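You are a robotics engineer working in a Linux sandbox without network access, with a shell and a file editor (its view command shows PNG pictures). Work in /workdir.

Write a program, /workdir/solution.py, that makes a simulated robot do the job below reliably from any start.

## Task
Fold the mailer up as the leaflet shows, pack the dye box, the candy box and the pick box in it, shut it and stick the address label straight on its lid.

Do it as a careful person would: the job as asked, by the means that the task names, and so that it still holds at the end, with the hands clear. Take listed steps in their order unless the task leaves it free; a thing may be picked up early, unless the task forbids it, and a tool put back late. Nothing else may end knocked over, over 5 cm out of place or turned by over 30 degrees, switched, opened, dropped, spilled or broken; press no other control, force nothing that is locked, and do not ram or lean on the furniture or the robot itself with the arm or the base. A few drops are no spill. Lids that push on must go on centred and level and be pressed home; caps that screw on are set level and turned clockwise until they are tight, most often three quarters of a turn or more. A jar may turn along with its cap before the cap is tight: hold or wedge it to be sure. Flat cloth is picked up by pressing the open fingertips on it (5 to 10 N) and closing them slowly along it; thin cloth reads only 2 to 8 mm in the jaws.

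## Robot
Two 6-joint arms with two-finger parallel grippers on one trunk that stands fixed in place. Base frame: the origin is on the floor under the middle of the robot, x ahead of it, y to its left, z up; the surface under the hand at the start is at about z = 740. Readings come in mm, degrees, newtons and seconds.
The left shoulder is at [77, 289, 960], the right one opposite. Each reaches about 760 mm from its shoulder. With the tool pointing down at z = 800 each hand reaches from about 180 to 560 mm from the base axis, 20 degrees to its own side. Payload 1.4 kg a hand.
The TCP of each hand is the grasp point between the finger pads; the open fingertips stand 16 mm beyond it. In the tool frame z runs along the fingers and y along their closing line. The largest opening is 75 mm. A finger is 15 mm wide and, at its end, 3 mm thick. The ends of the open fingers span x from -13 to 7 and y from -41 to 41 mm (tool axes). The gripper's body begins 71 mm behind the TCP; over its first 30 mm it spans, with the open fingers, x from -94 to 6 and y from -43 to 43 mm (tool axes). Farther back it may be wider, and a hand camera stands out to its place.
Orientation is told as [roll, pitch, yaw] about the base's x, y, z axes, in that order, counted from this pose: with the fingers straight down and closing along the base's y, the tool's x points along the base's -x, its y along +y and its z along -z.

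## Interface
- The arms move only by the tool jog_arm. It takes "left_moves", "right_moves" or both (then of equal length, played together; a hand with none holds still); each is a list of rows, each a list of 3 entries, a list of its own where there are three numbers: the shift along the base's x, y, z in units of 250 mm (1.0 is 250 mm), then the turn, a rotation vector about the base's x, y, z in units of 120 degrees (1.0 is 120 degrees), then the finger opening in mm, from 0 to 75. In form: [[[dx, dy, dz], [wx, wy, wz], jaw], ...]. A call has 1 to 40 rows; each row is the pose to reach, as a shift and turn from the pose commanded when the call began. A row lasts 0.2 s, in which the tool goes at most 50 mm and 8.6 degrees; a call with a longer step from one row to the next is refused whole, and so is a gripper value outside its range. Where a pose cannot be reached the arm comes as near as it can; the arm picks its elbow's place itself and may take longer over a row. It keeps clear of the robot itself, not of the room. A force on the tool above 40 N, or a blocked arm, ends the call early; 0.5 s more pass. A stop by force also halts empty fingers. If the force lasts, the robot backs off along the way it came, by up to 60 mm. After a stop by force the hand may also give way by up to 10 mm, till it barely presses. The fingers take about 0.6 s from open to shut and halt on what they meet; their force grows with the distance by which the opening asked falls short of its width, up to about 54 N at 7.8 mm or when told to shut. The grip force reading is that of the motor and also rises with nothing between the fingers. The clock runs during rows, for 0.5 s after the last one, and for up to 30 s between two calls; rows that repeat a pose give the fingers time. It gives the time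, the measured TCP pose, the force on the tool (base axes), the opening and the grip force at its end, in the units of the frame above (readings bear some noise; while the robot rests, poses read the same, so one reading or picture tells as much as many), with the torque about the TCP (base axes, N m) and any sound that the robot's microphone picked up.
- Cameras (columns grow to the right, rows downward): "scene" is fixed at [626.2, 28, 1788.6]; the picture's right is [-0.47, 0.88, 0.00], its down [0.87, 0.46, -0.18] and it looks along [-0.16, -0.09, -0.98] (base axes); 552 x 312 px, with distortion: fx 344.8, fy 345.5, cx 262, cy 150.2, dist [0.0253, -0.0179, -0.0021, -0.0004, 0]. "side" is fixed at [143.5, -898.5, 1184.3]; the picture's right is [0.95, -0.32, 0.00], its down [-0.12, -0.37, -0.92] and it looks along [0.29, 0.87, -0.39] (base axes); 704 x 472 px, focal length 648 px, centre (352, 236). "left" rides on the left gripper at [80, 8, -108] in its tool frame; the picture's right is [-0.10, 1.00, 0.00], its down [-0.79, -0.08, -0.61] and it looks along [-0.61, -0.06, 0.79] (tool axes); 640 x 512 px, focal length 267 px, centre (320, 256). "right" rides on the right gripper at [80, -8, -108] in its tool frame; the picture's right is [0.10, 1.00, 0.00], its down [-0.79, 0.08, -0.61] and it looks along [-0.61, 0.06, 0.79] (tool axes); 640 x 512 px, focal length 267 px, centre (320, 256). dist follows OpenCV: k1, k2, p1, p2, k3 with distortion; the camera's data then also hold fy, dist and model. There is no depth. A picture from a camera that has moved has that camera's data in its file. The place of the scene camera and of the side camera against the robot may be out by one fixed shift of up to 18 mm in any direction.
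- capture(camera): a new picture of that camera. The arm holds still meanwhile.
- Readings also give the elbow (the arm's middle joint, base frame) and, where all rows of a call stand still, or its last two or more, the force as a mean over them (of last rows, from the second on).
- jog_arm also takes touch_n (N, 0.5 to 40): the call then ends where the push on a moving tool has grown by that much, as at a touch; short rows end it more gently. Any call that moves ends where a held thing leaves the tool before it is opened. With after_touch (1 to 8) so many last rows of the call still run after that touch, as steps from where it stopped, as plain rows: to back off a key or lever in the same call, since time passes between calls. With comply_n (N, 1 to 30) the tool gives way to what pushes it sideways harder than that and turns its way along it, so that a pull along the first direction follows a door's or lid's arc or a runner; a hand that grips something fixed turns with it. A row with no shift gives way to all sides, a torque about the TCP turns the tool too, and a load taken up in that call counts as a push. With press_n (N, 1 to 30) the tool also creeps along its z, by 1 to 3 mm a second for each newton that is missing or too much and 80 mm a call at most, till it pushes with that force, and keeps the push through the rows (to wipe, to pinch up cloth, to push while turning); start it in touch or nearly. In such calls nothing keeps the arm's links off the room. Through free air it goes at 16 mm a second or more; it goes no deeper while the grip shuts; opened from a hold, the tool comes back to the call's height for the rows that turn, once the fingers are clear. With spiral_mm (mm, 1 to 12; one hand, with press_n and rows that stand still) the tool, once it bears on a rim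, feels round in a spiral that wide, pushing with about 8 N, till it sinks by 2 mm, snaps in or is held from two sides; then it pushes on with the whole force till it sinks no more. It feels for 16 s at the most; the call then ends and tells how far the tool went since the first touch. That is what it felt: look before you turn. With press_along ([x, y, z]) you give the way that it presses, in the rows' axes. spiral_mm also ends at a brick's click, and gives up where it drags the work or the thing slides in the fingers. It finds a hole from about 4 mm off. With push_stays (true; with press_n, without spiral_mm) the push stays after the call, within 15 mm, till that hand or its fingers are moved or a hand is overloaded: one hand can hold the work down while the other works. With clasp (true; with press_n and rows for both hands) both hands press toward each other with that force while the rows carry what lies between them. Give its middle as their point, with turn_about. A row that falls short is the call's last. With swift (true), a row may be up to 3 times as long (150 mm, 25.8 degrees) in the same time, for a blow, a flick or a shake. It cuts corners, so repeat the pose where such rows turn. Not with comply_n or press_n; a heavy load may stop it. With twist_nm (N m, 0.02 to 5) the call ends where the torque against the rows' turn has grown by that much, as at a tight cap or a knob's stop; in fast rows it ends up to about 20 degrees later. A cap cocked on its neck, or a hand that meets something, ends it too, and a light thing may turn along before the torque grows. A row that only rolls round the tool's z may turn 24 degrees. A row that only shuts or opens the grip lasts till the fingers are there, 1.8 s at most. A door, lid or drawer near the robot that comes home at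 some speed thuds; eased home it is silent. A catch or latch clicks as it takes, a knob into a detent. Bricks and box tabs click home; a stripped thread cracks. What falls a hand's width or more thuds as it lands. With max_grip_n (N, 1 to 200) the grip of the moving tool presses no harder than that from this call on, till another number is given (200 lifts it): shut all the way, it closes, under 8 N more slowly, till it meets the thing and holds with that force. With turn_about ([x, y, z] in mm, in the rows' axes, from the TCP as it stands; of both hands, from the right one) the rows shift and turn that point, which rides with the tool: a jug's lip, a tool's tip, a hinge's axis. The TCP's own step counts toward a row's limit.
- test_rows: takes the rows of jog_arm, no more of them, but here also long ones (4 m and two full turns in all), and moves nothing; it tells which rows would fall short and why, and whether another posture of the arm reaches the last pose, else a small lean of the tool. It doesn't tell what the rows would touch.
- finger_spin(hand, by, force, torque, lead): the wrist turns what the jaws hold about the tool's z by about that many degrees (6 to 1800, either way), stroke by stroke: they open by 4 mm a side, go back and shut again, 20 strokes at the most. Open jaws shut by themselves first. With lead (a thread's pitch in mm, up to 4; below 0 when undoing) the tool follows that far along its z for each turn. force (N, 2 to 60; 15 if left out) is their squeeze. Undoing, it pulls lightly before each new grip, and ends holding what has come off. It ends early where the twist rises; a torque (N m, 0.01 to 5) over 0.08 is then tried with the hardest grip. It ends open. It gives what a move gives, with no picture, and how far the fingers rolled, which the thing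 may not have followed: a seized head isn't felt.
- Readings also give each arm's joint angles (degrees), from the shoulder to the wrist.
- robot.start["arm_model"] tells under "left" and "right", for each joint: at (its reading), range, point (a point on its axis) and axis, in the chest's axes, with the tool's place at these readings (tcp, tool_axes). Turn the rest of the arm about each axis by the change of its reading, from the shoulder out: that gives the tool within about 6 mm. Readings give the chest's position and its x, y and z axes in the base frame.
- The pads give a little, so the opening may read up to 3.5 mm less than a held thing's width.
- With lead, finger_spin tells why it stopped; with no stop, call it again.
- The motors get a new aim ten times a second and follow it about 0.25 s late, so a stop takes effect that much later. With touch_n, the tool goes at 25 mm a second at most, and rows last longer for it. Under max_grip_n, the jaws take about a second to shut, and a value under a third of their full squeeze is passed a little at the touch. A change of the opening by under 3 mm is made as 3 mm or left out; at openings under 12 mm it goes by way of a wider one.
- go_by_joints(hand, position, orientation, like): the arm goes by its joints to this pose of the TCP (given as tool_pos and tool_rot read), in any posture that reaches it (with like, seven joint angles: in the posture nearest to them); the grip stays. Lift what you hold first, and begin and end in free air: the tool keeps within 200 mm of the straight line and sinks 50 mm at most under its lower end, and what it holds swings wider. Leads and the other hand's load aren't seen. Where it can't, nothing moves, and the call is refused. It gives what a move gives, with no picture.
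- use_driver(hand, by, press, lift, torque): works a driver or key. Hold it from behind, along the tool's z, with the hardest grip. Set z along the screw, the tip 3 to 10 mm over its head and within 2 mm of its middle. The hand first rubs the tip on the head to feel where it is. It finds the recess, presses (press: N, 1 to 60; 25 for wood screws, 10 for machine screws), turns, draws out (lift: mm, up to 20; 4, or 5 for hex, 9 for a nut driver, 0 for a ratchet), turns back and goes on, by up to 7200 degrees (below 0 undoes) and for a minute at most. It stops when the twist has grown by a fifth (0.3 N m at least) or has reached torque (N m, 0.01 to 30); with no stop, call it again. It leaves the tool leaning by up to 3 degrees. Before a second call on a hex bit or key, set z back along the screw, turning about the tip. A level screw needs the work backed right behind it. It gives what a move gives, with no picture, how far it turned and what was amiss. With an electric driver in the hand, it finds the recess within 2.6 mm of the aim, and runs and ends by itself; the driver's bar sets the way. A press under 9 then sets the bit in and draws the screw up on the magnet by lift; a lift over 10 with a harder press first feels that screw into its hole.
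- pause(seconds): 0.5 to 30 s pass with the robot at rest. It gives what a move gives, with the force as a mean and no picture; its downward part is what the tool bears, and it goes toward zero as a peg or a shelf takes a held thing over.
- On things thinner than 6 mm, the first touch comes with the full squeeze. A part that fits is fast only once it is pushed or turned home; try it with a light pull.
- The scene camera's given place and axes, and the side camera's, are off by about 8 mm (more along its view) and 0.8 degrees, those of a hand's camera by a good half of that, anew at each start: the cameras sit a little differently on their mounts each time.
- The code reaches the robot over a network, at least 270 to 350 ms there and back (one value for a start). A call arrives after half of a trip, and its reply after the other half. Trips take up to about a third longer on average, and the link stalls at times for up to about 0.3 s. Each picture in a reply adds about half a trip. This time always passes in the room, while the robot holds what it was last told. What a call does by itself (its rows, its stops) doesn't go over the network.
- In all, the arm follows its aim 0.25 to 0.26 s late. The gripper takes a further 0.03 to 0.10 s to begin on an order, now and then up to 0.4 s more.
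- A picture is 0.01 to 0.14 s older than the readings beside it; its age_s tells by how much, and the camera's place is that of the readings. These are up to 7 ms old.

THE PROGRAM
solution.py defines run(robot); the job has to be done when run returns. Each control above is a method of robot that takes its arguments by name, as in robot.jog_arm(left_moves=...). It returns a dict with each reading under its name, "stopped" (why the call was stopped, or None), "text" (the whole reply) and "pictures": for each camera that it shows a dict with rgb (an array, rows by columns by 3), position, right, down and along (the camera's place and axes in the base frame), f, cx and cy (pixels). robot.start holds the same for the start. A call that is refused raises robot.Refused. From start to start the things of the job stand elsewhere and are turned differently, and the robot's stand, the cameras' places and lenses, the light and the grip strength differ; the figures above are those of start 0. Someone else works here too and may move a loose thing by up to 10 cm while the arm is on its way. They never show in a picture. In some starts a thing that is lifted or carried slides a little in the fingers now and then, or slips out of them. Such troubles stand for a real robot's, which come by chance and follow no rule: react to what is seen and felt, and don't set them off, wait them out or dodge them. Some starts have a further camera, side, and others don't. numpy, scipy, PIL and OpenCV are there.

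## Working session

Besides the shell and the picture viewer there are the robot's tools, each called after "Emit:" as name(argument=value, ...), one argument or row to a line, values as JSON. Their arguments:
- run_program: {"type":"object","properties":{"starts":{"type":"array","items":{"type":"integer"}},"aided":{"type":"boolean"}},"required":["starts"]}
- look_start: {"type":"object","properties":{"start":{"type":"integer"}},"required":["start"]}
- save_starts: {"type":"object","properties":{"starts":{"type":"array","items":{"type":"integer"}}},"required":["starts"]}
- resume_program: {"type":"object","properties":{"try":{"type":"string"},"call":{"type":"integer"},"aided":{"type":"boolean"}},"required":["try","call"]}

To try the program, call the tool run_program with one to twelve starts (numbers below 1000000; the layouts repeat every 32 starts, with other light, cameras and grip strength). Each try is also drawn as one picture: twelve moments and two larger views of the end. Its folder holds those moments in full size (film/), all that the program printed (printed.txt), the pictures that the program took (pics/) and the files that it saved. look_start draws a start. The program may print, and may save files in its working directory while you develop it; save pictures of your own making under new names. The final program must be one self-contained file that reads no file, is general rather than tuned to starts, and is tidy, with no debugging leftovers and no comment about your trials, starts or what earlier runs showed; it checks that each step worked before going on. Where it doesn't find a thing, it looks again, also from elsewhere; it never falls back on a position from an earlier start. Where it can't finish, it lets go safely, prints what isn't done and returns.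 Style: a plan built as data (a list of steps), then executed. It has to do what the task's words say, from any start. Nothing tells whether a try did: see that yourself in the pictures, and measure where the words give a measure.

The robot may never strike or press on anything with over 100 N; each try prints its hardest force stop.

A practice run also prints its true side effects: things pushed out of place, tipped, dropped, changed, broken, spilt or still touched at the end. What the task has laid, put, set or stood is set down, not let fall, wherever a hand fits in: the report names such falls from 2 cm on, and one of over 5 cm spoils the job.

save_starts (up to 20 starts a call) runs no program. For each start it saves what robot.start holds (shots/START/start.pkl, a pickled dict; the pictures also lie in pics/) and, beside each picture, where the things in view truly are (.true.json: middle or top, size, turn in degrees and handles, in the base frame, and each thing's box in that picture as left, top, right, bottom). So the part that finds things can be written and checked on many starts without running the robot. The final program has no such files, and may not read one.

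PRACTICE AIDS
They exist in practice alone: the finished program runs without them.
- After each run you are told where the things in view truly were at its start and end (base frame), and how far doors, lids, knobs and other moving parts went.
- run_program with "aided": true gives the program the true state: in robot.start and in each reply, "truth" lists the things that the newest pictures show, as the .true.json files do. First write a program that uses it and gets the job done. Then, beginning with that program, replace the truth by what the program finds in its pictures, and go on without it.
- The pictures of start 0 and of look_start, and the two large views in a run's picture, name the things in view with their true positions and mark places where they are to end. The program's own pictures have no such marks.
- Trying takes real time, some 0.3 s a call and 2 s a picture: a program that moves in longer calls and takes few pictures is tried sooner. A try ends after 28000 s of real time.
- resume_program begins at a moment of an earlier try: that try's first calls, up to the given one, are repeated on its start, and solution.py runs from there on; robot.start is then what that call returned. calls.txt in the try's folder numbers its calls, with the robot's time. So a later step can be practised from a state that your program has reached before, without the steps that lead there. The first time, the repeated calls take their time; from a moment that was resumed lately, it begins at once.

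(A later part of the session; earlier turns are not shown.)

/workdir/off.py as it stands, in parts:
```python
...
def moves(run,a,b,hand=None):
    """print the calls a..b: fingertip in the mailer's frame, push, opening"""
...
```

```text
truly, parts that move: mailer left outer wall turns from 90 (shut) to 0 (open) degrees: -0 at the start, -1.8 to 90.1 on the way, 89.7 at the end; mailer left front ear turns from 90 (shut) to 0 (open) degrees: -0 at the start, -46.1 to 157 on the way, 89.5 at the end; mailer left wall top turns from 90 (shut) to 0 (open) degrees: 0 at the start, -1.1 to 97.7 on the way, 81.8 at the end; mailer left inner wall turns from 90 (shut) to 0 (open) degrees: 0 at the start, 0 to 107 on the way, 97.6 at the end; mailer left back ear turns from 90 (shut) to 0 (open) degrees: 0 at the start, 0 to 159.7 on the way, 89.5 at the end; mailer right outer wall turns from 90 (shut) to 0 (open) degrees: -0 at the start, -0.5 to 90.4 on the way, 89.6 at the end; mailer right wall top turns from 90 (shut) to 0 (open) degrees: 0 at the start, -10.3 to 87.4 on the way, 83.9 at the end; mailer front wall turns from 90 (shut) to 0 (open) degrees: 0 at the start, 0 to 152.7 on the way, 89.3 at the end
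0:n47 1:n149 2:n168 3:n181 4:n244 5:n258    look 52 n 261 share 0.84 RBE 93/87
6:n280 Could not fold the front wall: the right hand was stopped: stopped in row 15 (right hand): the force on the tool passed its limit at 40 N (the readings are from after the stop); the commanded pose is now the measured one
   n 315 ['fold_front_wall:1741', 'swing:488', 'follow:431']
7:n327 8:n345 9:n362 10:n369 11:n380 12:n391 13:n393 While rolling the right wall: the right hand does not get to where it is sent
14:n420 15:n453    look 76 n 467 share 0.53 
16:n476    look 85 n 505 share 0.54 
17:n514 18:n538 19:n560 20:n582 21:n611    look 104 n 613 share 0.55 L -1/-1
22:n638 23:n649 24:n668    find_label_over p113 (([3.7, -4.7], -1.5), 'true', (([2.7, -6.6], -2.0), 811.0))
25:n701
end M 404,-82,-104 d-6,7,0 ROW=90 RWT=84 RBE=90 RLW=89 RIW=96 LOW=90 LBE=90 LWT=82 BW=91 LFE=90 FW=89 LIW=98 LLW=89 L=91 RFE=90 TF=89 real 2708

start 136: the program ran to its end; ended at 1566 s after 724 calls; force stops 0; side effects: none; picture: runs/141_start136/film.png
truly, at the start (base frame, mm): mailer middle [321.0, -42.0, 741.0], turned -112.0 degrees; dye box middle [275.0, 214.0, 748.0], turned 9.0 degrees; mailer inside top [325.0, -43.0, 743.0], turned -112.0 degrees; candy box middle [523.0, 136.0, 748.0], turned 75.0 degrees; pick box middle [423.0, -359.0, 748.0], turned 168.0 degrees; address label middle [535.0, -357.0, 815.0], turned -112.0 degrees; mailer right back ear middle [361.0, -193.0, 741.0], turned to 0.0 degrees (shut 90.0, open 0.0); mailer right wall top middle [256.0, -206.0, 741.0], turned to 0.0 degrees (shut 90.0, open 0.0); mailer right inner wall middle [242.0, -241.0, 741.0], turned to 0.0 degrees (shut 90.0, open 0.0); mailer right lid wing middle [451.0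, -220.0, 741.0], turned to 0.0 degrees (shut 90.0, open 0.0); mailer right outer wall middle [270.0, -171.0, 741.0], turned to -0.0 degrees (shut 90.0, open 0.0); mailer front wall middle [234.0, -7.0, 741.0], turned to 0.0 degrees (shut 90.0, open 0.0); mailer left front ear middle [281.0, 110.0, 741.0], turned to -0.0 degrees (shut 90.0, open 0.0); mailer left outer wall middle [372.0, 87.0, 741.0], turned to -0.0 degrees (shut 90.0, open 0.0); mailer left wall top middle [386.0, 123.0, 741.0], turned to 0.0 degrees (shut 90.0, open 0.0); mailer back wall middle [409.0, -76.0, 741.0], turned to -0.0 degrees (shut 90.0, open 0.0)
truly, at the end (base frame, mm): mailer middle [383.0, -84.0, 741.0], turned -104.0 degrees; address label middle [379.0, -84.0, 811.0], turned -104.0 degrees; fresh egg middle [340.0, 306.0, 772.0], turned -90.0 degrees; fresh egg middle [340.0, 368.0, 772.0], turned -90.0 degrees; fresh egg middle [268.0, 306.0, 772.0], turned -90.0 degrees; fresh egg middle [268.0, 368.0, 772.0], turned -90.0 degrees; fresh egg middle [340.0, 430.0, 772.0], turned -90.0 degrees; pulp tray middle [304.0, 368.0, 749.0], turned -90.0 degrees; fresh egg middle [268.0, 430.0, 772.0], turned -90.0 degrees; mailer right wall top middle [358.0, -181.0, 812.0], turned to 82.2 degrees (shut 90.0, open 0.0); mailer right outer wall middle [358.0, -184.0, 777.0], turned to 89.7 degrees (shut 90.0, open 0.0); mailer right lid wing middle [362.0, -174.0, 783.0], turned to 89.2 degrees (shut 90.0, open 0.0); mailer right inner wall middle [359.0, -177.0, 778.0], turned to 97.2 degrees (shut 90.0, open 0.0); cooker lid middle [487.0, 378.0, 778.0], turned -88.0 degrees; label feeder middle [568.0, -370.0, 777.0], turned -112.0 degrees; mailer lid middle [384.0, -84.0, 809.0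], turned to 91.2 degrees (shut 90.0, open 0.0)
truly, parts that move: mailer right back ear turns from 90 (shut) to 0 (open) degrees: 0 at the start, 0 to 158.7 on the way, 89.5 at the end; mailer right wall top turns from 90 (shut) to 0 (open) degrees: 0 at the start, -1.5 to 96 on the way, 82.2 at the end; mailer right inner wall turns from 90 (shut) to 0 (open) degrees: 0 at the start, 0 to 109.3 on the way, 97.2 at the end; mailer right lid wing turns from 90 (shut) to 0 (open) degrees: 0 at the start, 0 to 160.2 on the way, 89.2 at the end; mailer right outer wall turns from 90 (shut) to 0 (open) degrees: -0 at the start, -0.7 to 90.3 on the way, 89.7 at the end; mailer front wall turns from 90 (shut) to 0 (open) degrees: 0 at the start, 0 to 152.7 on the way, 89.3 at the end; mailer left front ear turns from 90 (shut) to 0 (open) degrees: -0 at the start, -45.8 to 156.7 on the way, 89.5 at the end; mailer left outer wall turns from 90 (shut) to 0 (open) degrees: -0 at the start, -1.8 to 90.3 on the way, 89.6 at the end
0:n51 1:n184 2:n246 3:n259 4:n277 5:n291    look 56 n 293 share 0.86 LBE 94/87
6:n311 7:n356 8:n374 9:n391 10:n398 11:n409 12:n420 13:n422 14:n436 15:n472 16:n495 17:n533 18:n557 19:n579 20:n601    look 104 n 620 share 0.53 L -1/-0 TF 33/nan
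21:n632    look 108 n 637 share 0.80 L -1/nan TF 89/83
22:n659 23:n670 24:n689    find_label_over p115 (([-1.3, -2.9], 1.5), 'true', (([1.0, -3.9], 0.0), 812.0))
25:n722
end M 389,-82,-104 d6,2,-0 RBE=90 RWT=82 RIW=97 RLW=89 ROW=90 LOW=90 FW=89 LFE=90 LWT=84 BW=91 LBE=90 LIW=96 RFE=90 L=91 LLW=89 TF=89 real 2928

start 137: the program ran to its end; ended at 1508 s after 698 calls; force stops 0; side effects: none; picture: runs/141_start137/film.png
truly, at the start (base frame, mm): mailer middle [363.0, -172.0, 741.0], turned -86.0 degrees; dye box middle [545.0, 92.0, 748.0], turned -158.0 degrees; mailer inside top [367.0, -172.0, 743.0], turned -86.0 degrees; candy box middle [645.0, 35.0, 748.0], turned -104.0 degrees; pick box middle [450.0, -480.0, 748.0], turned 39.0 degrees; address label middle [625.0, -429.0, 815.0], turned -97.0 degrees; fresh egg middle [318.0, 380.0, 772.0], turned -90.0 degrees; fresh egg middle [318.0, 318.0, 772.0], turned -90.0 degrees; fresh egg middle [390.0, 380.0, 772.0], turned -90.0 degrees; rack handle middle [307.0, 455.0, 762.0], turned -90.0 degrees; fresh egg middle [390.0, 318.0, 772.0], turned -90.0 degrees; fresh egg middle [318.0, 256.0, 772.0], turned -90.0 degrees; pulp tray middle [354.0, 318.0, 749.0], turned -90.0 degrees; water beaker middle [432.0, 438.0, 773.0], turned -90.0 degrees; fresh egg middle [390.0, 256.0, 772.0], turned -90.0 degrees; cooker lid middle [537.0, 328.0, 778.0], turned -88.0 degrees
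truly, at the end (base frame, mm): address label middle [439.0, -100.0, 811.0], turned -100.0 degrees; fresh egg middle [318.0, 318.0, 772.0], turned -90.0 degrees; fresh egg middle [318.0, 380.0, 772.0], turned -90.0 degrees; fresh egg middle [390.0, 318.0, 772.0], turned -90.0 degrees; fresh egg middle [390.0, 380.0, 772.0], turned -90.0 degrees; fresh egg middle [318.0, 256.0, 772.0], turned -90.0 degrees; fresh egg middle [390.0, 256.0, 772.0], turned -90.0 degrees; pulp tray middle [354.0, 318.0, 749.0], turned -90.0 degrees; mailer right wall top middle [421.0, -198.0, 812.0], turned to 80.1 degrees (shut 90.0, open 0.0); rack handle middle [307.0, 455.0, 762.0], turned -90.0 degrees; water beaker middle [432.0, 438.0, 773.0], turned -90.0 degrees; mailer right outer wall middle [420.0, -201.0, 777.0], turned to 89.7 degrees (shut 90.0, open 0.0); mailer right lid wing middle [424.0, -190.0, 783.0], turned to 89.2 degrees (shut 90.0, open 0.0); mailer right inner wall middle [422.0, -194.0, 778.0], turned to 99.2 degrees (shut 90.0, open 0.0); cooker lid middle [537.0, 328.0, 778.0], turned -88.0 degrees; mailer lid middle [442.0, -100.0, 809.0], turned to 91.2 degrees (shut 90.0, open 0.0)
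truly, parts that move: mailer right wall top turns from 90 (shut) to 0 (open) degrees: 0 at the start, -0.6 to 94.7 on the way, 80.1 at the end; mailer right outer wall turns from 90 (shut) to 0 (open) degrees: -0 at the start, -0.5 to 90.3 on the way, 89.7 at the end; mailer right front ear turns from 90 (shut) to 0 (open) degrees: -0 at the start, -45 to 158.1 on the way, 89.5 at the end; mailer right back ear turns from 90 (shut) to 0 (open) degrees: 0 at the start, 0 to 161 on the way, 89.5 at the end; mailer left outer wall turns from 90 (shut) to 0 (open) degrees: -0 at the start, -0.1 to 90.3 on the way, 89.6 at the end; mailer left wall top turns from 90 (shut) to 0 (open) degrees: 0 at the start, -0.7 to 97.3 on the way, 85.1 at the end; mailer left inner wall turns from 90 (shut) to 0 (open) degrees: 0 at the start, 0 to 106.8 on the way, 94.3 at the end; mailer left front ear turns from 90 (shut) to 0 (open) degrees: -0 at the start, -45 to 156.8 on the way, 89.5 at the end
0:n45    drag_box p24 ('candy box', 0, '526,50')
   drag_box p25 ('candy box', 1, '489,35')
1:n151 2:n171 3:n185 4:n248 5:n263    look 51 n 266 share 0.86 RBE 93/88
6:n285 7:n330 8:n349 9:n367 10:n374 11:n385 12:n396 13:n398 14:n412 15:n450 16:n473 17:n511 18:n535 19:n557 20:n579 21:n608 22:n633 23:n644 24:n663    find_label_over p110 (([1.2, -0.8], 4.5), 'true', (([0.4, -2.0], 2.0), 811.0))
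25:n696
end M 429,-100,-102 d-12,0,-0 RBE=90 ROW=90 RFE=90 RWT=80 LOW=90 LWT=85 LIW=94 LFE=90 LBE=90 RIW=99 FW=89 LLW=89 BW=91 L=91 TF=89 RLW=89 real 2848

start 138: the program ran to its end; ended at 1521 s after 720 calls; force stops 0; side effects: none; picture: runs/141_start138/film.png
truly, at the start (base frame, mm): mailer middle [358.0, -62.0, 741.0], turned -99.0 degrees; dye box middle [394.0, 256.0, 748.0], turned -81.0 degrees; mailer inside top [362.0, -63.0, 743.0], turned -99.0 degrees; candy box middle [494.0, 225.0, 748.0], turned 2.0 degrees; pick box middle [413.0, -400.0, 748.0], turned 53.0 degrees; address label middle [598.0, -321.0, 815.0], turned -117.0 degrees; mailer right outer wall middle [335.0, -199.0, 741.0], turned to -0.0 degrees (shut 90.0, open 0.0); mailer left front ear middle [287.0, 78.0, 741.0], turned to -0.0 degrees (shut 90.0, open 0.0); mailer right wall top middle [329.0, -237.0, 741.0], turned to 0.0 degrees (shut 90.0, open 0.0); mailer right back ear middle [429.0, -202.0, 741.0], turned to 0.0 degrees (shut 90.0, open 0.0); mailer right inner wall middle [323.0, -274.0, 741.0], turned to 0.0 degrees (shut 90.0, open 0.0); mailer front wall middle [266.0, -47.0, 741.0], turned to 0.0 degrees (shut 90.0, open 0.0); mailer right front ear middle [246.0, -172.0, 741.0], turned to -0.0 degrees (shut 90.0, open 0.0); mailer left outer wall middle [381.0, 74.0, 741.0], turned to -0.0 degrees (shut 90.0, open 0.0); mailer left wall top middle [387.0, 112.0, 741.0], turned to 0.0 degrees (shut 90.0, open 0.0); mailer back wall middle [451.0, -78.0, 741.0], turned to -0.0 degrees (shut 90.0, open 0.0)
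truly, at the end (base frame, mm): address label middle [388.0, -63.0, 811.0], turned -93.0 degrees; fresh egg middle [318.0, 356.0, 772.0], turned -90.0 degrees; fresh egg middle [390.0, 356.0, 772.0], turned -90.0 degrees; fresh egg middle [318.0, 418.0, 772.0], turned -90.0 degrees; fresh egg middle [390.0, 418.0, 772.0], turned -90.0 degrees; pulp tray middle [354.0, 418.0, 749.0], turned -90.0 degrees; fresh egg middle [318.0, 480.0, 772.0], turned -90.0 degrees; mailer right wall top middle [389.0, -162.0, 812.0], turned to 83.1 degrees (shut 90.0, open 0.0); fresh egg middle [390.0, 480.0, 772.0], turned -90.0 degrees; mailer right outer wall middle [389.0, -165.0, 777.0], turned to 89.6 degrees (shut 90.0, open 0.0); mailer right lid wing middle [391.0, -154.0, 783.0], turned to 89.2 degrees (shut 90.0, open 0.0); mailer right inner wall middle [389.0, -158.0, 778.0], turned to 96.3 degrees (shut 90.0, open 0.0); rack handle middle [307.0, 555.0, 762.0], turned -90.0 degrees; cooker lid middle [537.0, 428.0, 778.0], turned -88.0 degrees; water beaker middle [432.0, 538.0, 773.0], turned -90.0 degrees; mailer lid middle [396.0, -62.0, 809.0], turned to 91.2 degrees (shut 90.0, open 0.0)
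truly, parts that move: mailer right outer wall turns from 90 (shut) to 0 (open) degrees: -0 at the start, -1.6 to 90.3 on the way, 89.6 at the end; mailer left front ear turns from 90 (shut) to 0 (open) degrees: -0 at the start, -44.4 to 157.2 on the way, 89.5 at the end; mailer right wall top turns from 90 (shut) to 0 (open) degrees: 0 at the start, -0.8 to 97.7 on the way, 83.1 at the end; mailer right back ear turns from 90 (shut) to 0 (open) degrees: 0 at the start, 0 to 160.5 on the way, 89.5 at the end; mailer right inner wall turns from 90 (shut) to 0 (open) degrees: 0 at the start, 0 to 110.8 on the way, 96.3 at the end; mailer front wall turns from 90 (shut) to 0 (open) degrees: 0 at the start, 0 to 152.3 on the way, 89.3 at the end; mailer right front ear turns from 90 (shut) to 0 (open) degrees: -0 at the start, -44.4 to 157.2 on the way, 89.5 at the end; mailer left outer wall turns from 90 (shut) to 0 (open) degrees: -0 at the start, -0.9 to 90.3 on the way, 89.6 at the end
0:n47 1:n180 2:n253 3:n266 4:n284 5:n298 6:n320 7:n364 8:n382 9:n399 10:n406 11:n417 12:n428 13:n430 14:n453 15:n487 16:n510 17:n533 18:n557 19:n579 20:n601 21:n630 22:n655 23:n666 24:n685    find_label_over p110 (([1.5, -6.9], 1.5), 'true', (([1.5, -6.9], 1.0), 811.0))
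25:n718
end M 390,-63,-95 d-6,-1,-1 ROW=90 RWT=83 RBE=90 RIW=96 RFE=90 BW=91 RLW=89 LOW=90 LBE=90 LWT=84 LFE=90 FW=89 LIW=95 LLW=89 L=91 TF=88 real 2848

start 139: the program ran to its end; ended at 1432 s after 685 calls; force stops 0; side effects: none; picture: runs/141_start139/film.png
truly, at the start (base frame, mm): mailer middle [370.0, -152.0, 741.0], turned -73.0 degrees; dye box middle [285.0, 148.0, 748.0], turned -68.0 degrees; mailer inside top [374.0, -151.0, 743.0], turned -73.0 degrees; candy box middle [459.0, 101.0, 748.0], turned -118.0 degrees; pick box middle [292.0, -436.0, 748.0], turned 4.0 degrees; address label middle [571.0, -407.0, 815.0], turned -78.0 degrees; mailer left inner wall middle [307.0, 53.0, 741.0], turned to 0.0 degrees (shut 90.0, open 0.0); mailer left wall top middle [318.0, 17.0, 741.0], turned to 0.0 degrees (shut 90.0, open 0.0); mailer left outer wall middle [329.0, -20.0, 741.0], turned to -0.0 degrees (shut 90.0, open 0.0); mailer left front ear middle [244.0, -59.0, 741.0], turned to -0.0 degrees (shut 90.0, open 0.0); mailer left back ear middle [421.0, -4.0, 741.0], turned to 0.0 degrees (shut 90.0, open 0.0); mailer right front ear middle [319.0, -300.0, 741.0], turned to -0.0 degrees (shut 90.0, open 0.0); mailer front wall middle [281.0, -180.0, 741.0], turned to 0.0 degrees (shut 90.0, open 0.0); mailer right outer wall middle [411.0, -284.0, 741.0], turned to -0.0 degrees (shut 90.0, open 0.0); fresh egg middle [268.0, 256.0, 772.0], turned -90.0 degrees; mailer right wall top middle [423.0, -321.0, 741.0], turned to 0.0 degrees (shut 90.0, open 0.0)
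truly, at the end (base frame, mm): mailer middle [416.0, -93.0, 741.0], turned -104.0 degrees; address label middle [410.0, -95.0, 811.0], turned -103.0 degrees; fresh egg middle [340.0, 318.0, 772.0], turned -90.0 degrees; fresh egg middle [340.0, 380.0, 772.0], turned -90.0 degrees; fresh egg middle [268.0, 318.0, 772.0], turned -90.0 degrees; fresh egg middle [268.0, 380.0, 772.0], turned -90.0 degrees; fresh egg middle [340.0, 256.0, 772.0], turned -90.0 degrees; pulp tray middle [304.0, 318.0, 749.0], turned -90.0 degrees; fresh egg middle [268.0, 256.0, 772.0], turned -90.0 degrees; water beaker middle [382.0, 438.0, 773.0], turned -90.0 degrees; mailer right wall top middle [392.0, -190.0, 812.0], turned to 80.0 degrees (shut 90.0, open 0.0); rack handle middle [257.0, 455.0, 762.0], turned -90.0 degrees; cooker lid middle [487.0, 328.0, 778.0], turned -88.0 degrees; mailer right outer wall middle [391.0, -193.0, 777.0], turned to 89.7 degrees (shut 90.0, open 0.0); mailer right lid wing middle [395.0, -183.0, 783.0], turned to 89.5 degrees (shut 90.0, open 0.0); mailer right inner wall middle [393.0, -187.0, 778.0], turned to 99.3 degrees (shut 90.0, open 0.0)
truly, parts that move: mailer left inner wall turns from 90 (shut) to 0 (open) degrees: 0 at the start, 0 to 109.8 on the way, 97.2 at the end; mailer left wall top turns from 90 (shut) to 0 (open) degrees: 0 at the start, -1.3 to 97.7 on the way, 82.2 at the end; mailer left outer wall turns from 90 (shut) to 0 (open) degrees: -0 at the start, -1.8 to 90.4 on the way, 89.7 at the end; mailer left front ear turns from 90 (shut) to 0 (open) degrees: -0 at the start, -44.9 to 157.3 on the way, 89.5 at the end; mailer left back ear turns from 90 (shut) to 0 (open) degrees: 0 at the start, 0 to 159.5 on the way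, 89.5 at the end; mailer right front ear turns from 90 (shut) to 0 (open) degrees: -0 at the start, -44.9 to 157.5 on the way, 89.5 at the end; mailer front wall turns from 90 (shut) to 0 (open) degrees: 0 at the start, 0 to 152.4 on the way, 89.3 at the end; mailer right outer wall turns from 90 (shut) to 0 (open) degrees: -0 at the start, -0.8 to 90.3 on the way, 89.7 at the end
0:n45 1:n148 2:n166 3:n179 4:n239 5:n253 6:n273 7:n322 8:n339 9:n355 10:n362 11:n373 12:n384 13:n386 14:n400 15:n437 16:n460 17:n498 18:n522 19:n544 20:n566 21:n595 22:n620 23:n631 24:n650    find_label_over p108 (([1.9, -3.6], 1.5), 'true', (([3.4, -5.3], 1.0), 811.0))
25:n683
end M 415,-92,-104 d-1,1,0 RFE=90 RWT=80 ROW=90 LOW=90 LWT=82 LBE=90 LIW=97 LFE=90 BW=91 RIW=99 FW=89 LLW=89 L=91 RBE=90 TF=89 RLW=90 real 2737
```

```bash
cd /workdir; cat runs/141_start130/steps.txt | cut -c1-110; python3 -c "
from off import *
moves('141_start130',492,516)
print()
moves('141_start130',724,756)
"; cat src/l_label.py
```

```text
0 survey n47 t78 M 339,-88,-101 d11,-0,-1 
1 lay_out n140 t271 M 351,-57,-83 d12,-2,-0 LBE=69
2 fold_back_ear n200 t392 M 353,-55,-82 d13,0,-0 RBE=87
3 crease_inner_wall n214 t419 M 350,-56,-82 d13,-1,-1 RIW=19
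4 fold_back_ear n233 t455 M 349,-55,-81 d12,-0,-0 LBE=87
5 crease_inner_wall n259 t506 M 347,-59,-81 d10,-1,0 LIW=28
6 crease_front_wall n281 t554 M 359,-58,-82 d11,-3,0 
7 fold_front_wall n324 t671 M 358,19,-91 d13,0,-0 FW=85 RFE=-25
8 fold_front_ear n342 t718 M 355,17,-92 d12,-2,0 LFE=-25 RFE=88
9 fold_front_ear n359 t763 M 353,19,-91 d12,1,0 LFE=88
10 raise_back_wall n366 t777 M 351,17,-91 d10,-1,-0 
11 raise_back_wall n377 t799 M 353,18,-91 d12,-1,-0 BW=28
12 raise_back_wall n388 t818 M 355,19,-92 d10,-1,-0 BW=58
13 set_back_wall_upright n390 t822 M 365,18,-92 d13,-1,-0 BW=86
14 fold_right_wall n404 t854 M 365,17,-93 d12,-2,-1 
15 fold_left_wall n445 t935 M 372,-52,-104 d-9,80,-16 RWT=80 RIW=100 ROW=90 LFE=79
16 pack_box n468 t982 M 372,-53,-103 d10,-1,-0 LOW=90 LFE=90 LWT=80 BW=89 LIW=99
17 pack_box n491 t1029 M 372,-53,-103 d10,-1,0 
18 pack_box n590 t1201 M 373,-51,-103 d11,1,0 
19 fold_wing n612 t1253 M 374,-52,-102 d11,-1,-0 RLW=87
20 fold_wing n670 t1365 M 369,-53,-105 d10,0,-1 
21 fold_flap n699 t1434 M 373,-60,-104 d11,-5,-1 LLW=88
22 shut_lid n724 t1494 M 373,-56,-104 d11,-4,-0 L=91 TF=88
23 take_label n735 t1524 M 373,-56,-104 d11,-4,-0 
24 stick_label n754 t1567 M 373,-53,-104 d11,-1,-0 
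492 1033 travel:412  l tip [ 373.6 -127.5  198.6] jaw 0.0 push [-0. -1.  4.] F [-4. -0. -1.]  
493 1036 travel:412  r tip [  56.4 -111.   172.2] jaw 0.0 push [-0.  3. -7.] F [-1. -3. -1.]  
495 1039 travel:412  r tip [292.3  29.3 199. ] jaw 0.0 push [-0. -4.  2.] F [-2. -1. -0.]  
496 1041 travel:412  r tip [376.7  89.5 100.8] jaw 75.0 push [-0.  1. -3.] F [-4.  1.  0.]  
498 1044 travel:412  r tip [373.3  60.8  85.3] jaw 65.1 push [-1.  2. -1.] F [ 4. -1. -0.]  
500 1046 miss:464  r tip [374.   61.8  29.6] jaw 65.1 push [ -1.   4. -10.] F [-0.  0.  3.]  
501 1048 take_box:1974  r tip [372.6  61.2   9.1] jaw 65.1 push [ -0.   4. -10.] F [-2.  1.  2.]  
502 1049 take_box:1976  r tip [372.9  62.3   4.5] jaw 65.1 push [-0.  2. -4.] F [1. 1. 2.]  
503 1052 take_box:1977  r tip [372.5  62.5   4.7] jaw 43.8 push [-0.  3. -5.] F [-0.  1.  1.]  
504 1055 put_in_mailer:2151  r tip [374.2  64.9 104.8] jaw 43.8 push [-1. -3.  3.] F [-0.  1. -2.]  
505 1057 travel:412  r tip [301.9 -19.4 117.4] jaw 43.8 push [0. 0. 0.] F [ 3. -2. -0.]  
507 1059 nudge:421  l tip [ 371.2 -126.1  201.9] jaw 0.0 push [-0. -0.  6.] F [-2.  0. -2.]  
508 1061 grip:418  l tip [ 371.9 -126.5  202.5] jaw 27.9 push [ 0. -0.  4.] F [-1.  1. -1.]  
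509 1062 nudge:421   
510 1063 anchor:505   
511 1064 nudge:421  r tip [302.2 -20.6 118.3] jaw 42.9 push [-0. -6. 15.] F [-2. -1. -1.]  
512 1066 grip:418  r tip [303.  -21.7 118.5] jaw 70.8 push [-0. -4. 11.] F [-2.  0. -3.] thud 
513 1067 nudge:421   
514 1068 anchor:505   
515 1070 travel:412  r tip [290.6  32.3 198.2] jaw 70.8 push [ 1. -6.  5.] F [-2.  1. -0.]  
516 1072 travel:412  r tip [  58.8 -109.8  170.9] jaw 0.0 push [ 0.  1. -2.] F [-1. -3. -1.]  

725 1498 travel:412  r tip [314.1 193.7 151. ] jaw 75.0 push [ 0. -2. -0.] F [-4.  2. -1.]  
727 1503 travel:412  r tip [371.5 128.5 145.2] jaw 42.0 push [-1.  1.  3.] F [ 4. -1. -0.]  
728 1504 take_label:2463  r tip [365.7 135.7  68.7] jaw 42.0 push [ 0.  5. -3.] F [ 0. -1.  2.]  
729 1506 take_label:2464  r tip [352.7 170.8  70.7] jaw 42.0 push [ 0.  1. -1.] F [-2. -0.  2.]  
730 1511 take_label:2465  r tip [351.  180.3 103.3] jaw 42.0 push [ 1. -1.  1.] F [-1. -1. -2.]  
731 1514 take_label:2466  r tip [354.5 163.9  88.4] jaw 0.0 push [0. 1. 1.] F [3. 1. 0.]  
732 1518 peel:2440  r tip [347.7 162.   98. ] jaw 0.0 push [ 2.  3. -1.] F [1. 0. 1.]  
733 1521 peel:2441  r tip [337.  158.  126.1] jaw 0.0 push [-2. -9.  6.] F [ 0. -0. -4.]  
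734 1524 peel:2443  r tip [344.5 139.5 180.3] jaw 0.0 push [-1. -3.  2.] F [-0.  0. -3.]  
736 1528 travel:412  l tip [  60.  -111.7  229.6] jaw 0.0 push [-0.  2. -1.] F [-1.  2. -0.]  
738 1530 travel:412  l tip [ 370.6 -133.3  200. ] jaw 0.0 push [-0. -2.  0.] F [-3.  0. -1.]  
739 1535 travel:412  l tip [ 371.4 -136.1  200.7] jaw 0.0 push [-0. -1. -2.] F [-2. -0. -0.] r tip [ 29.9 -32.3 180.4] jaw 0.0 push [ 5. -7.  3.] F [-1. -5.  1.]  
740 1537 stick_label:2479  r tip [ 34.5 -32.9 137.3] jaw 0.0 push [-1.  1.  0.] F [ 1. -0.  2.]  
741 1541 stick_label:2480  r tip [ 35.4 -30.4  98.2] jaw 0.0 push [-1.  5. -6.] F [-1. -0.  5.]  
742 1543 stick_label:2481  r tip [ 35.6 -28.4  94.5] jaw 0.0 push [ 1.  1. -8.] F [-1.  0.  6.]  
743 1546 travel:412  l tip [-21.8  -1.5 158.3] jaw 0.0 push [-4.  4.  0.] F [-3.  1.  0.]  
744 1547 held_down:1646  l tip [-25.1   2.   86.8] jaw 0.0 push [-2.  1. -1.] F [ 0. -1.  2.]  
745 1550 settle:471  l tip [-25.4  10.7  71.8] jaw 0.0 push [ 6. -5. -6.] F [ 1. -2.  6.]  
746 1551 settle:471   
747 1552 settle:471   
748 1553 settle:471  l tip [-25.9  10.6  71.4] jaw 0.0 push [ 3. -4. -9.] F [ 3. -0. 10.]  
749 1555 stick_label:2483  r tip [ 33.9 -31.5  86.3] jaw 9.9 push [ 1. -4.  1.] F [ 0.  1. -1.]  
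750 1558 stick_label:2484  r tip [ 34.4 -57.7  93.3] jaw 9.9 push [-0. -3.  2.] F [ 1. -1. -2.]  
751 1560 stick_label:2485  r tip [ 66.6 -77.7 118.8] jaw 9.9 push [ 4. -9.  6.] F [ 1.  3. -1.]  
752 1561 held_down:1649  l tip [-25.3   7.3 159.4] jaw 0.0 push [ 4. -4.  3.] F [ 2.  0. -1.] r tip [ 67.9 -77.8 118.8] jaw 9.9 push [ 2. -8.  6.] F [ 1.  2. -2.]  
753 1564 travel:412  l tip [ 366.1 -135.1  200. ] jaw 0.0 push [ 2. -1. -0.] F [2. 1. 0.]  
754 1567 travel:412  l tip [ 369.1 -136.8  199.8] jaw 0.0 push [ 1. -0.  1.] F [3. 0. 1.] r tip [290.3  33.5 200.4] jaw 9.9 push [-1. -3. -1.] F [-2.  1. -2.]  
755 1570 travel:412  r tip [  58.1 -112.7  230.8] jaw 0.0 push [ 0.  2. -4.] F [-2. -4. -1.]  


# ---------------------------------------------------------------- the label

LID_TOP = 72
ON_LABEL = Spot((-25, 3, LID_TOP), ry(38) @ rz(-45))     # for the left hand, just beyond the right one's fingers
OVER_LID = Spot((80, 18, 172), ry(25))
LABEL_BEND = vec(34, -16, LABEL_HEIGHT)     # where the label leaves the feeder, at the fingers
FREE_END, OVERLAP = 31.7, 13                # how far it stands out from there, and how much of that the fingers take


def under_label(lean, angle, jaw):
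    """The lower finger under the label's free edge, which it has bent up by an angle; in the label's frame."""
    return Spot(LABEL_BEND + rx(-angle) @ (0, -FREE_END, 0), rx(lean) @ rz(90), jaw, finger=-1).backed(-OVERLAP)


def label_hold(lean, peeled=0):
    """The fingers shut on the label's free end, with the label peeled up sideways by an angle."""
    hold, pivot = under_label(lean, 90 - lean, 0), vec(16, 0, LABEL_HEIGHT)
    return replace(hold, tip=pivot + ry(-peeled) @ (hold.tip - pivot), turn=ry(-peeled) @ hold.turn)


def label_on_lid(above, jaw=0, back=0):
    """The same hold, with the label over the middle of the lid."""
    return Spot((34, -17 - back, LID_TOP + above), rx(58) @ rz(90), jaw).backed(FREE_END - OVERLAP)


def labelling_work(job):
    return done_by(job.rig.right, [label_on_lid(1), label_on_lid(60, back=40)], ON_LABEL)


def look_for_label(job, hand):
    """Finds the label on its feeder anew from close by, or else from farther up."""
    last = job.label
    for distance, radius in ((200, 130), (300, 260)):
        view = job.picture_of(hand, last, LABEL_HEIGHT, distance)
        place = find_label([view], Chart.around(last, radius, 2.0))
        if place:
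            job.label = place
            return look_for_label(job, hand) if place.distance(last) > 50 else None
    raise Trouble("the label is not to be found")


def peel(hand, lean):
    """Rolls the pinched corner up sideways and draws the label off after it, without lifting the feeder."""
    for peeled in (20, 32):
        hold = label_hold(lean, peeled)
        hand.go(label_hold(lean, peeled / 2), hold.shifted(z=4), speed=10, spin=10, rest=2)
        hand.go(hold.shifted(-3, 0, 12), hold.shifted(-8, 0, 22), hold.shifted(-14, 0, 32), speed=25, rest=2)
        if hand.force < 11:
            hand.go(hold.shifted(-22, 0, 45), label_hold(lean).shifted(-22, -20, 90), speed=30, rest=1)
            return
    hand.go(label_hold(lean), speed=20)
    raise Trouble("the label does not come off the feeder")


def take_label(job):
    """Pinches the label's free corner and peels it off the feeder."""
    hand = job.rig.right
    rest(hand.other)
    look_for_label(job, hand)

    def spots(lean):
        around = under_label(lean, -16, 42)
        return [around.shifted(v=-40, z=80), around.shifted(v=-35), around, label_hold(lean, peeled=20)]

    lean = max(range(40, 76, 5), key=lambda lean: min(hand.leeway(spots(lean), job.label), 1) + lean / 20)
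    above, before, around, _ = spots(lean)
    with hand.working_in(job.label):
        hand.travel(above)
        hand.go(before, rest=1)
        hand.go(around, speed=50, rest=2)
        hand.go(*[under_label(lean, angle, 42) for angle in np.linspace(-16, 90 - lean, 8)], speed=25, rest=1)
        hand.go(*[under_label(lean, 90 - lean, jaw) for jaw in np.linspace(42, 0, 10)], rest=5, max_grip_n=200)
        peel(hand, lean)
    view = job.rig.shoot(hand)
    if view.cover([job.label.to_base(rectangle(LABEL, LABEL, LABEL_HEIGHT))], (white(view) - 0.5) * view.open) > 0:
        raise Trouble("the label has stayed on the feeder")


def stick_label(job):
    """Lays the label on the lid. The left hand holds it down while the right one draws out from under it."""
    left, right = job.rig.hands
    job.look(left, BEFORE.shifted(z=60))
    rest(left)
    right.travel(label_on_lid(100), 120)
    right.go(label_on_lid(55), speed=60, rest=3)
    right.go(label_on_lid(8), speed=20, rest=2)
    right.go(label_on_lid(1).pressing(2), speed=20, rest=4)
    with held_down(left, ON_LABEL.pressing(10)):
        right.go(label_on_lid(3, 10), rest=4)
        right.go(label_on_lid(13, 10, 25), speed=20, rest=2)
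        right.go(label_on_lid(40, 10, 45).shifted(35), speed=80)
    rest(right)


def press_label(job):
    """Sees that the label lies straight on the lid, and presses it down all over."""
    hand = job.rig.right
    job.look(hand, BEFORE.shifted(z=60))
    label = find_label_over(job.picture(hand, OVER_LID), job.mailer, LID_TOP)
    if not label or abs(label.yaw - job.mailer.yaw) > 10 or label.distance(job.mailer) > 40:
        raise Trouble("the label does not lie straight on the lid")
    spots = [Spot((u, v, LID_TOP + 1), rx(10)) for v in (0, 32, -32) for u in (0, 32, -32)]
    with hand.working_in(label):
        hand.travel(spots[0].shifted(z=50))
        for spot in spots:
            hand.go(spot.shifted(z=14), speed=80)
            hand.go(spot.shifted(z=4), spot.pressing(9), speed=40, rest=3)
            hand.go(spot.shifted(z=14), speed=80)
    rest(hand)
```

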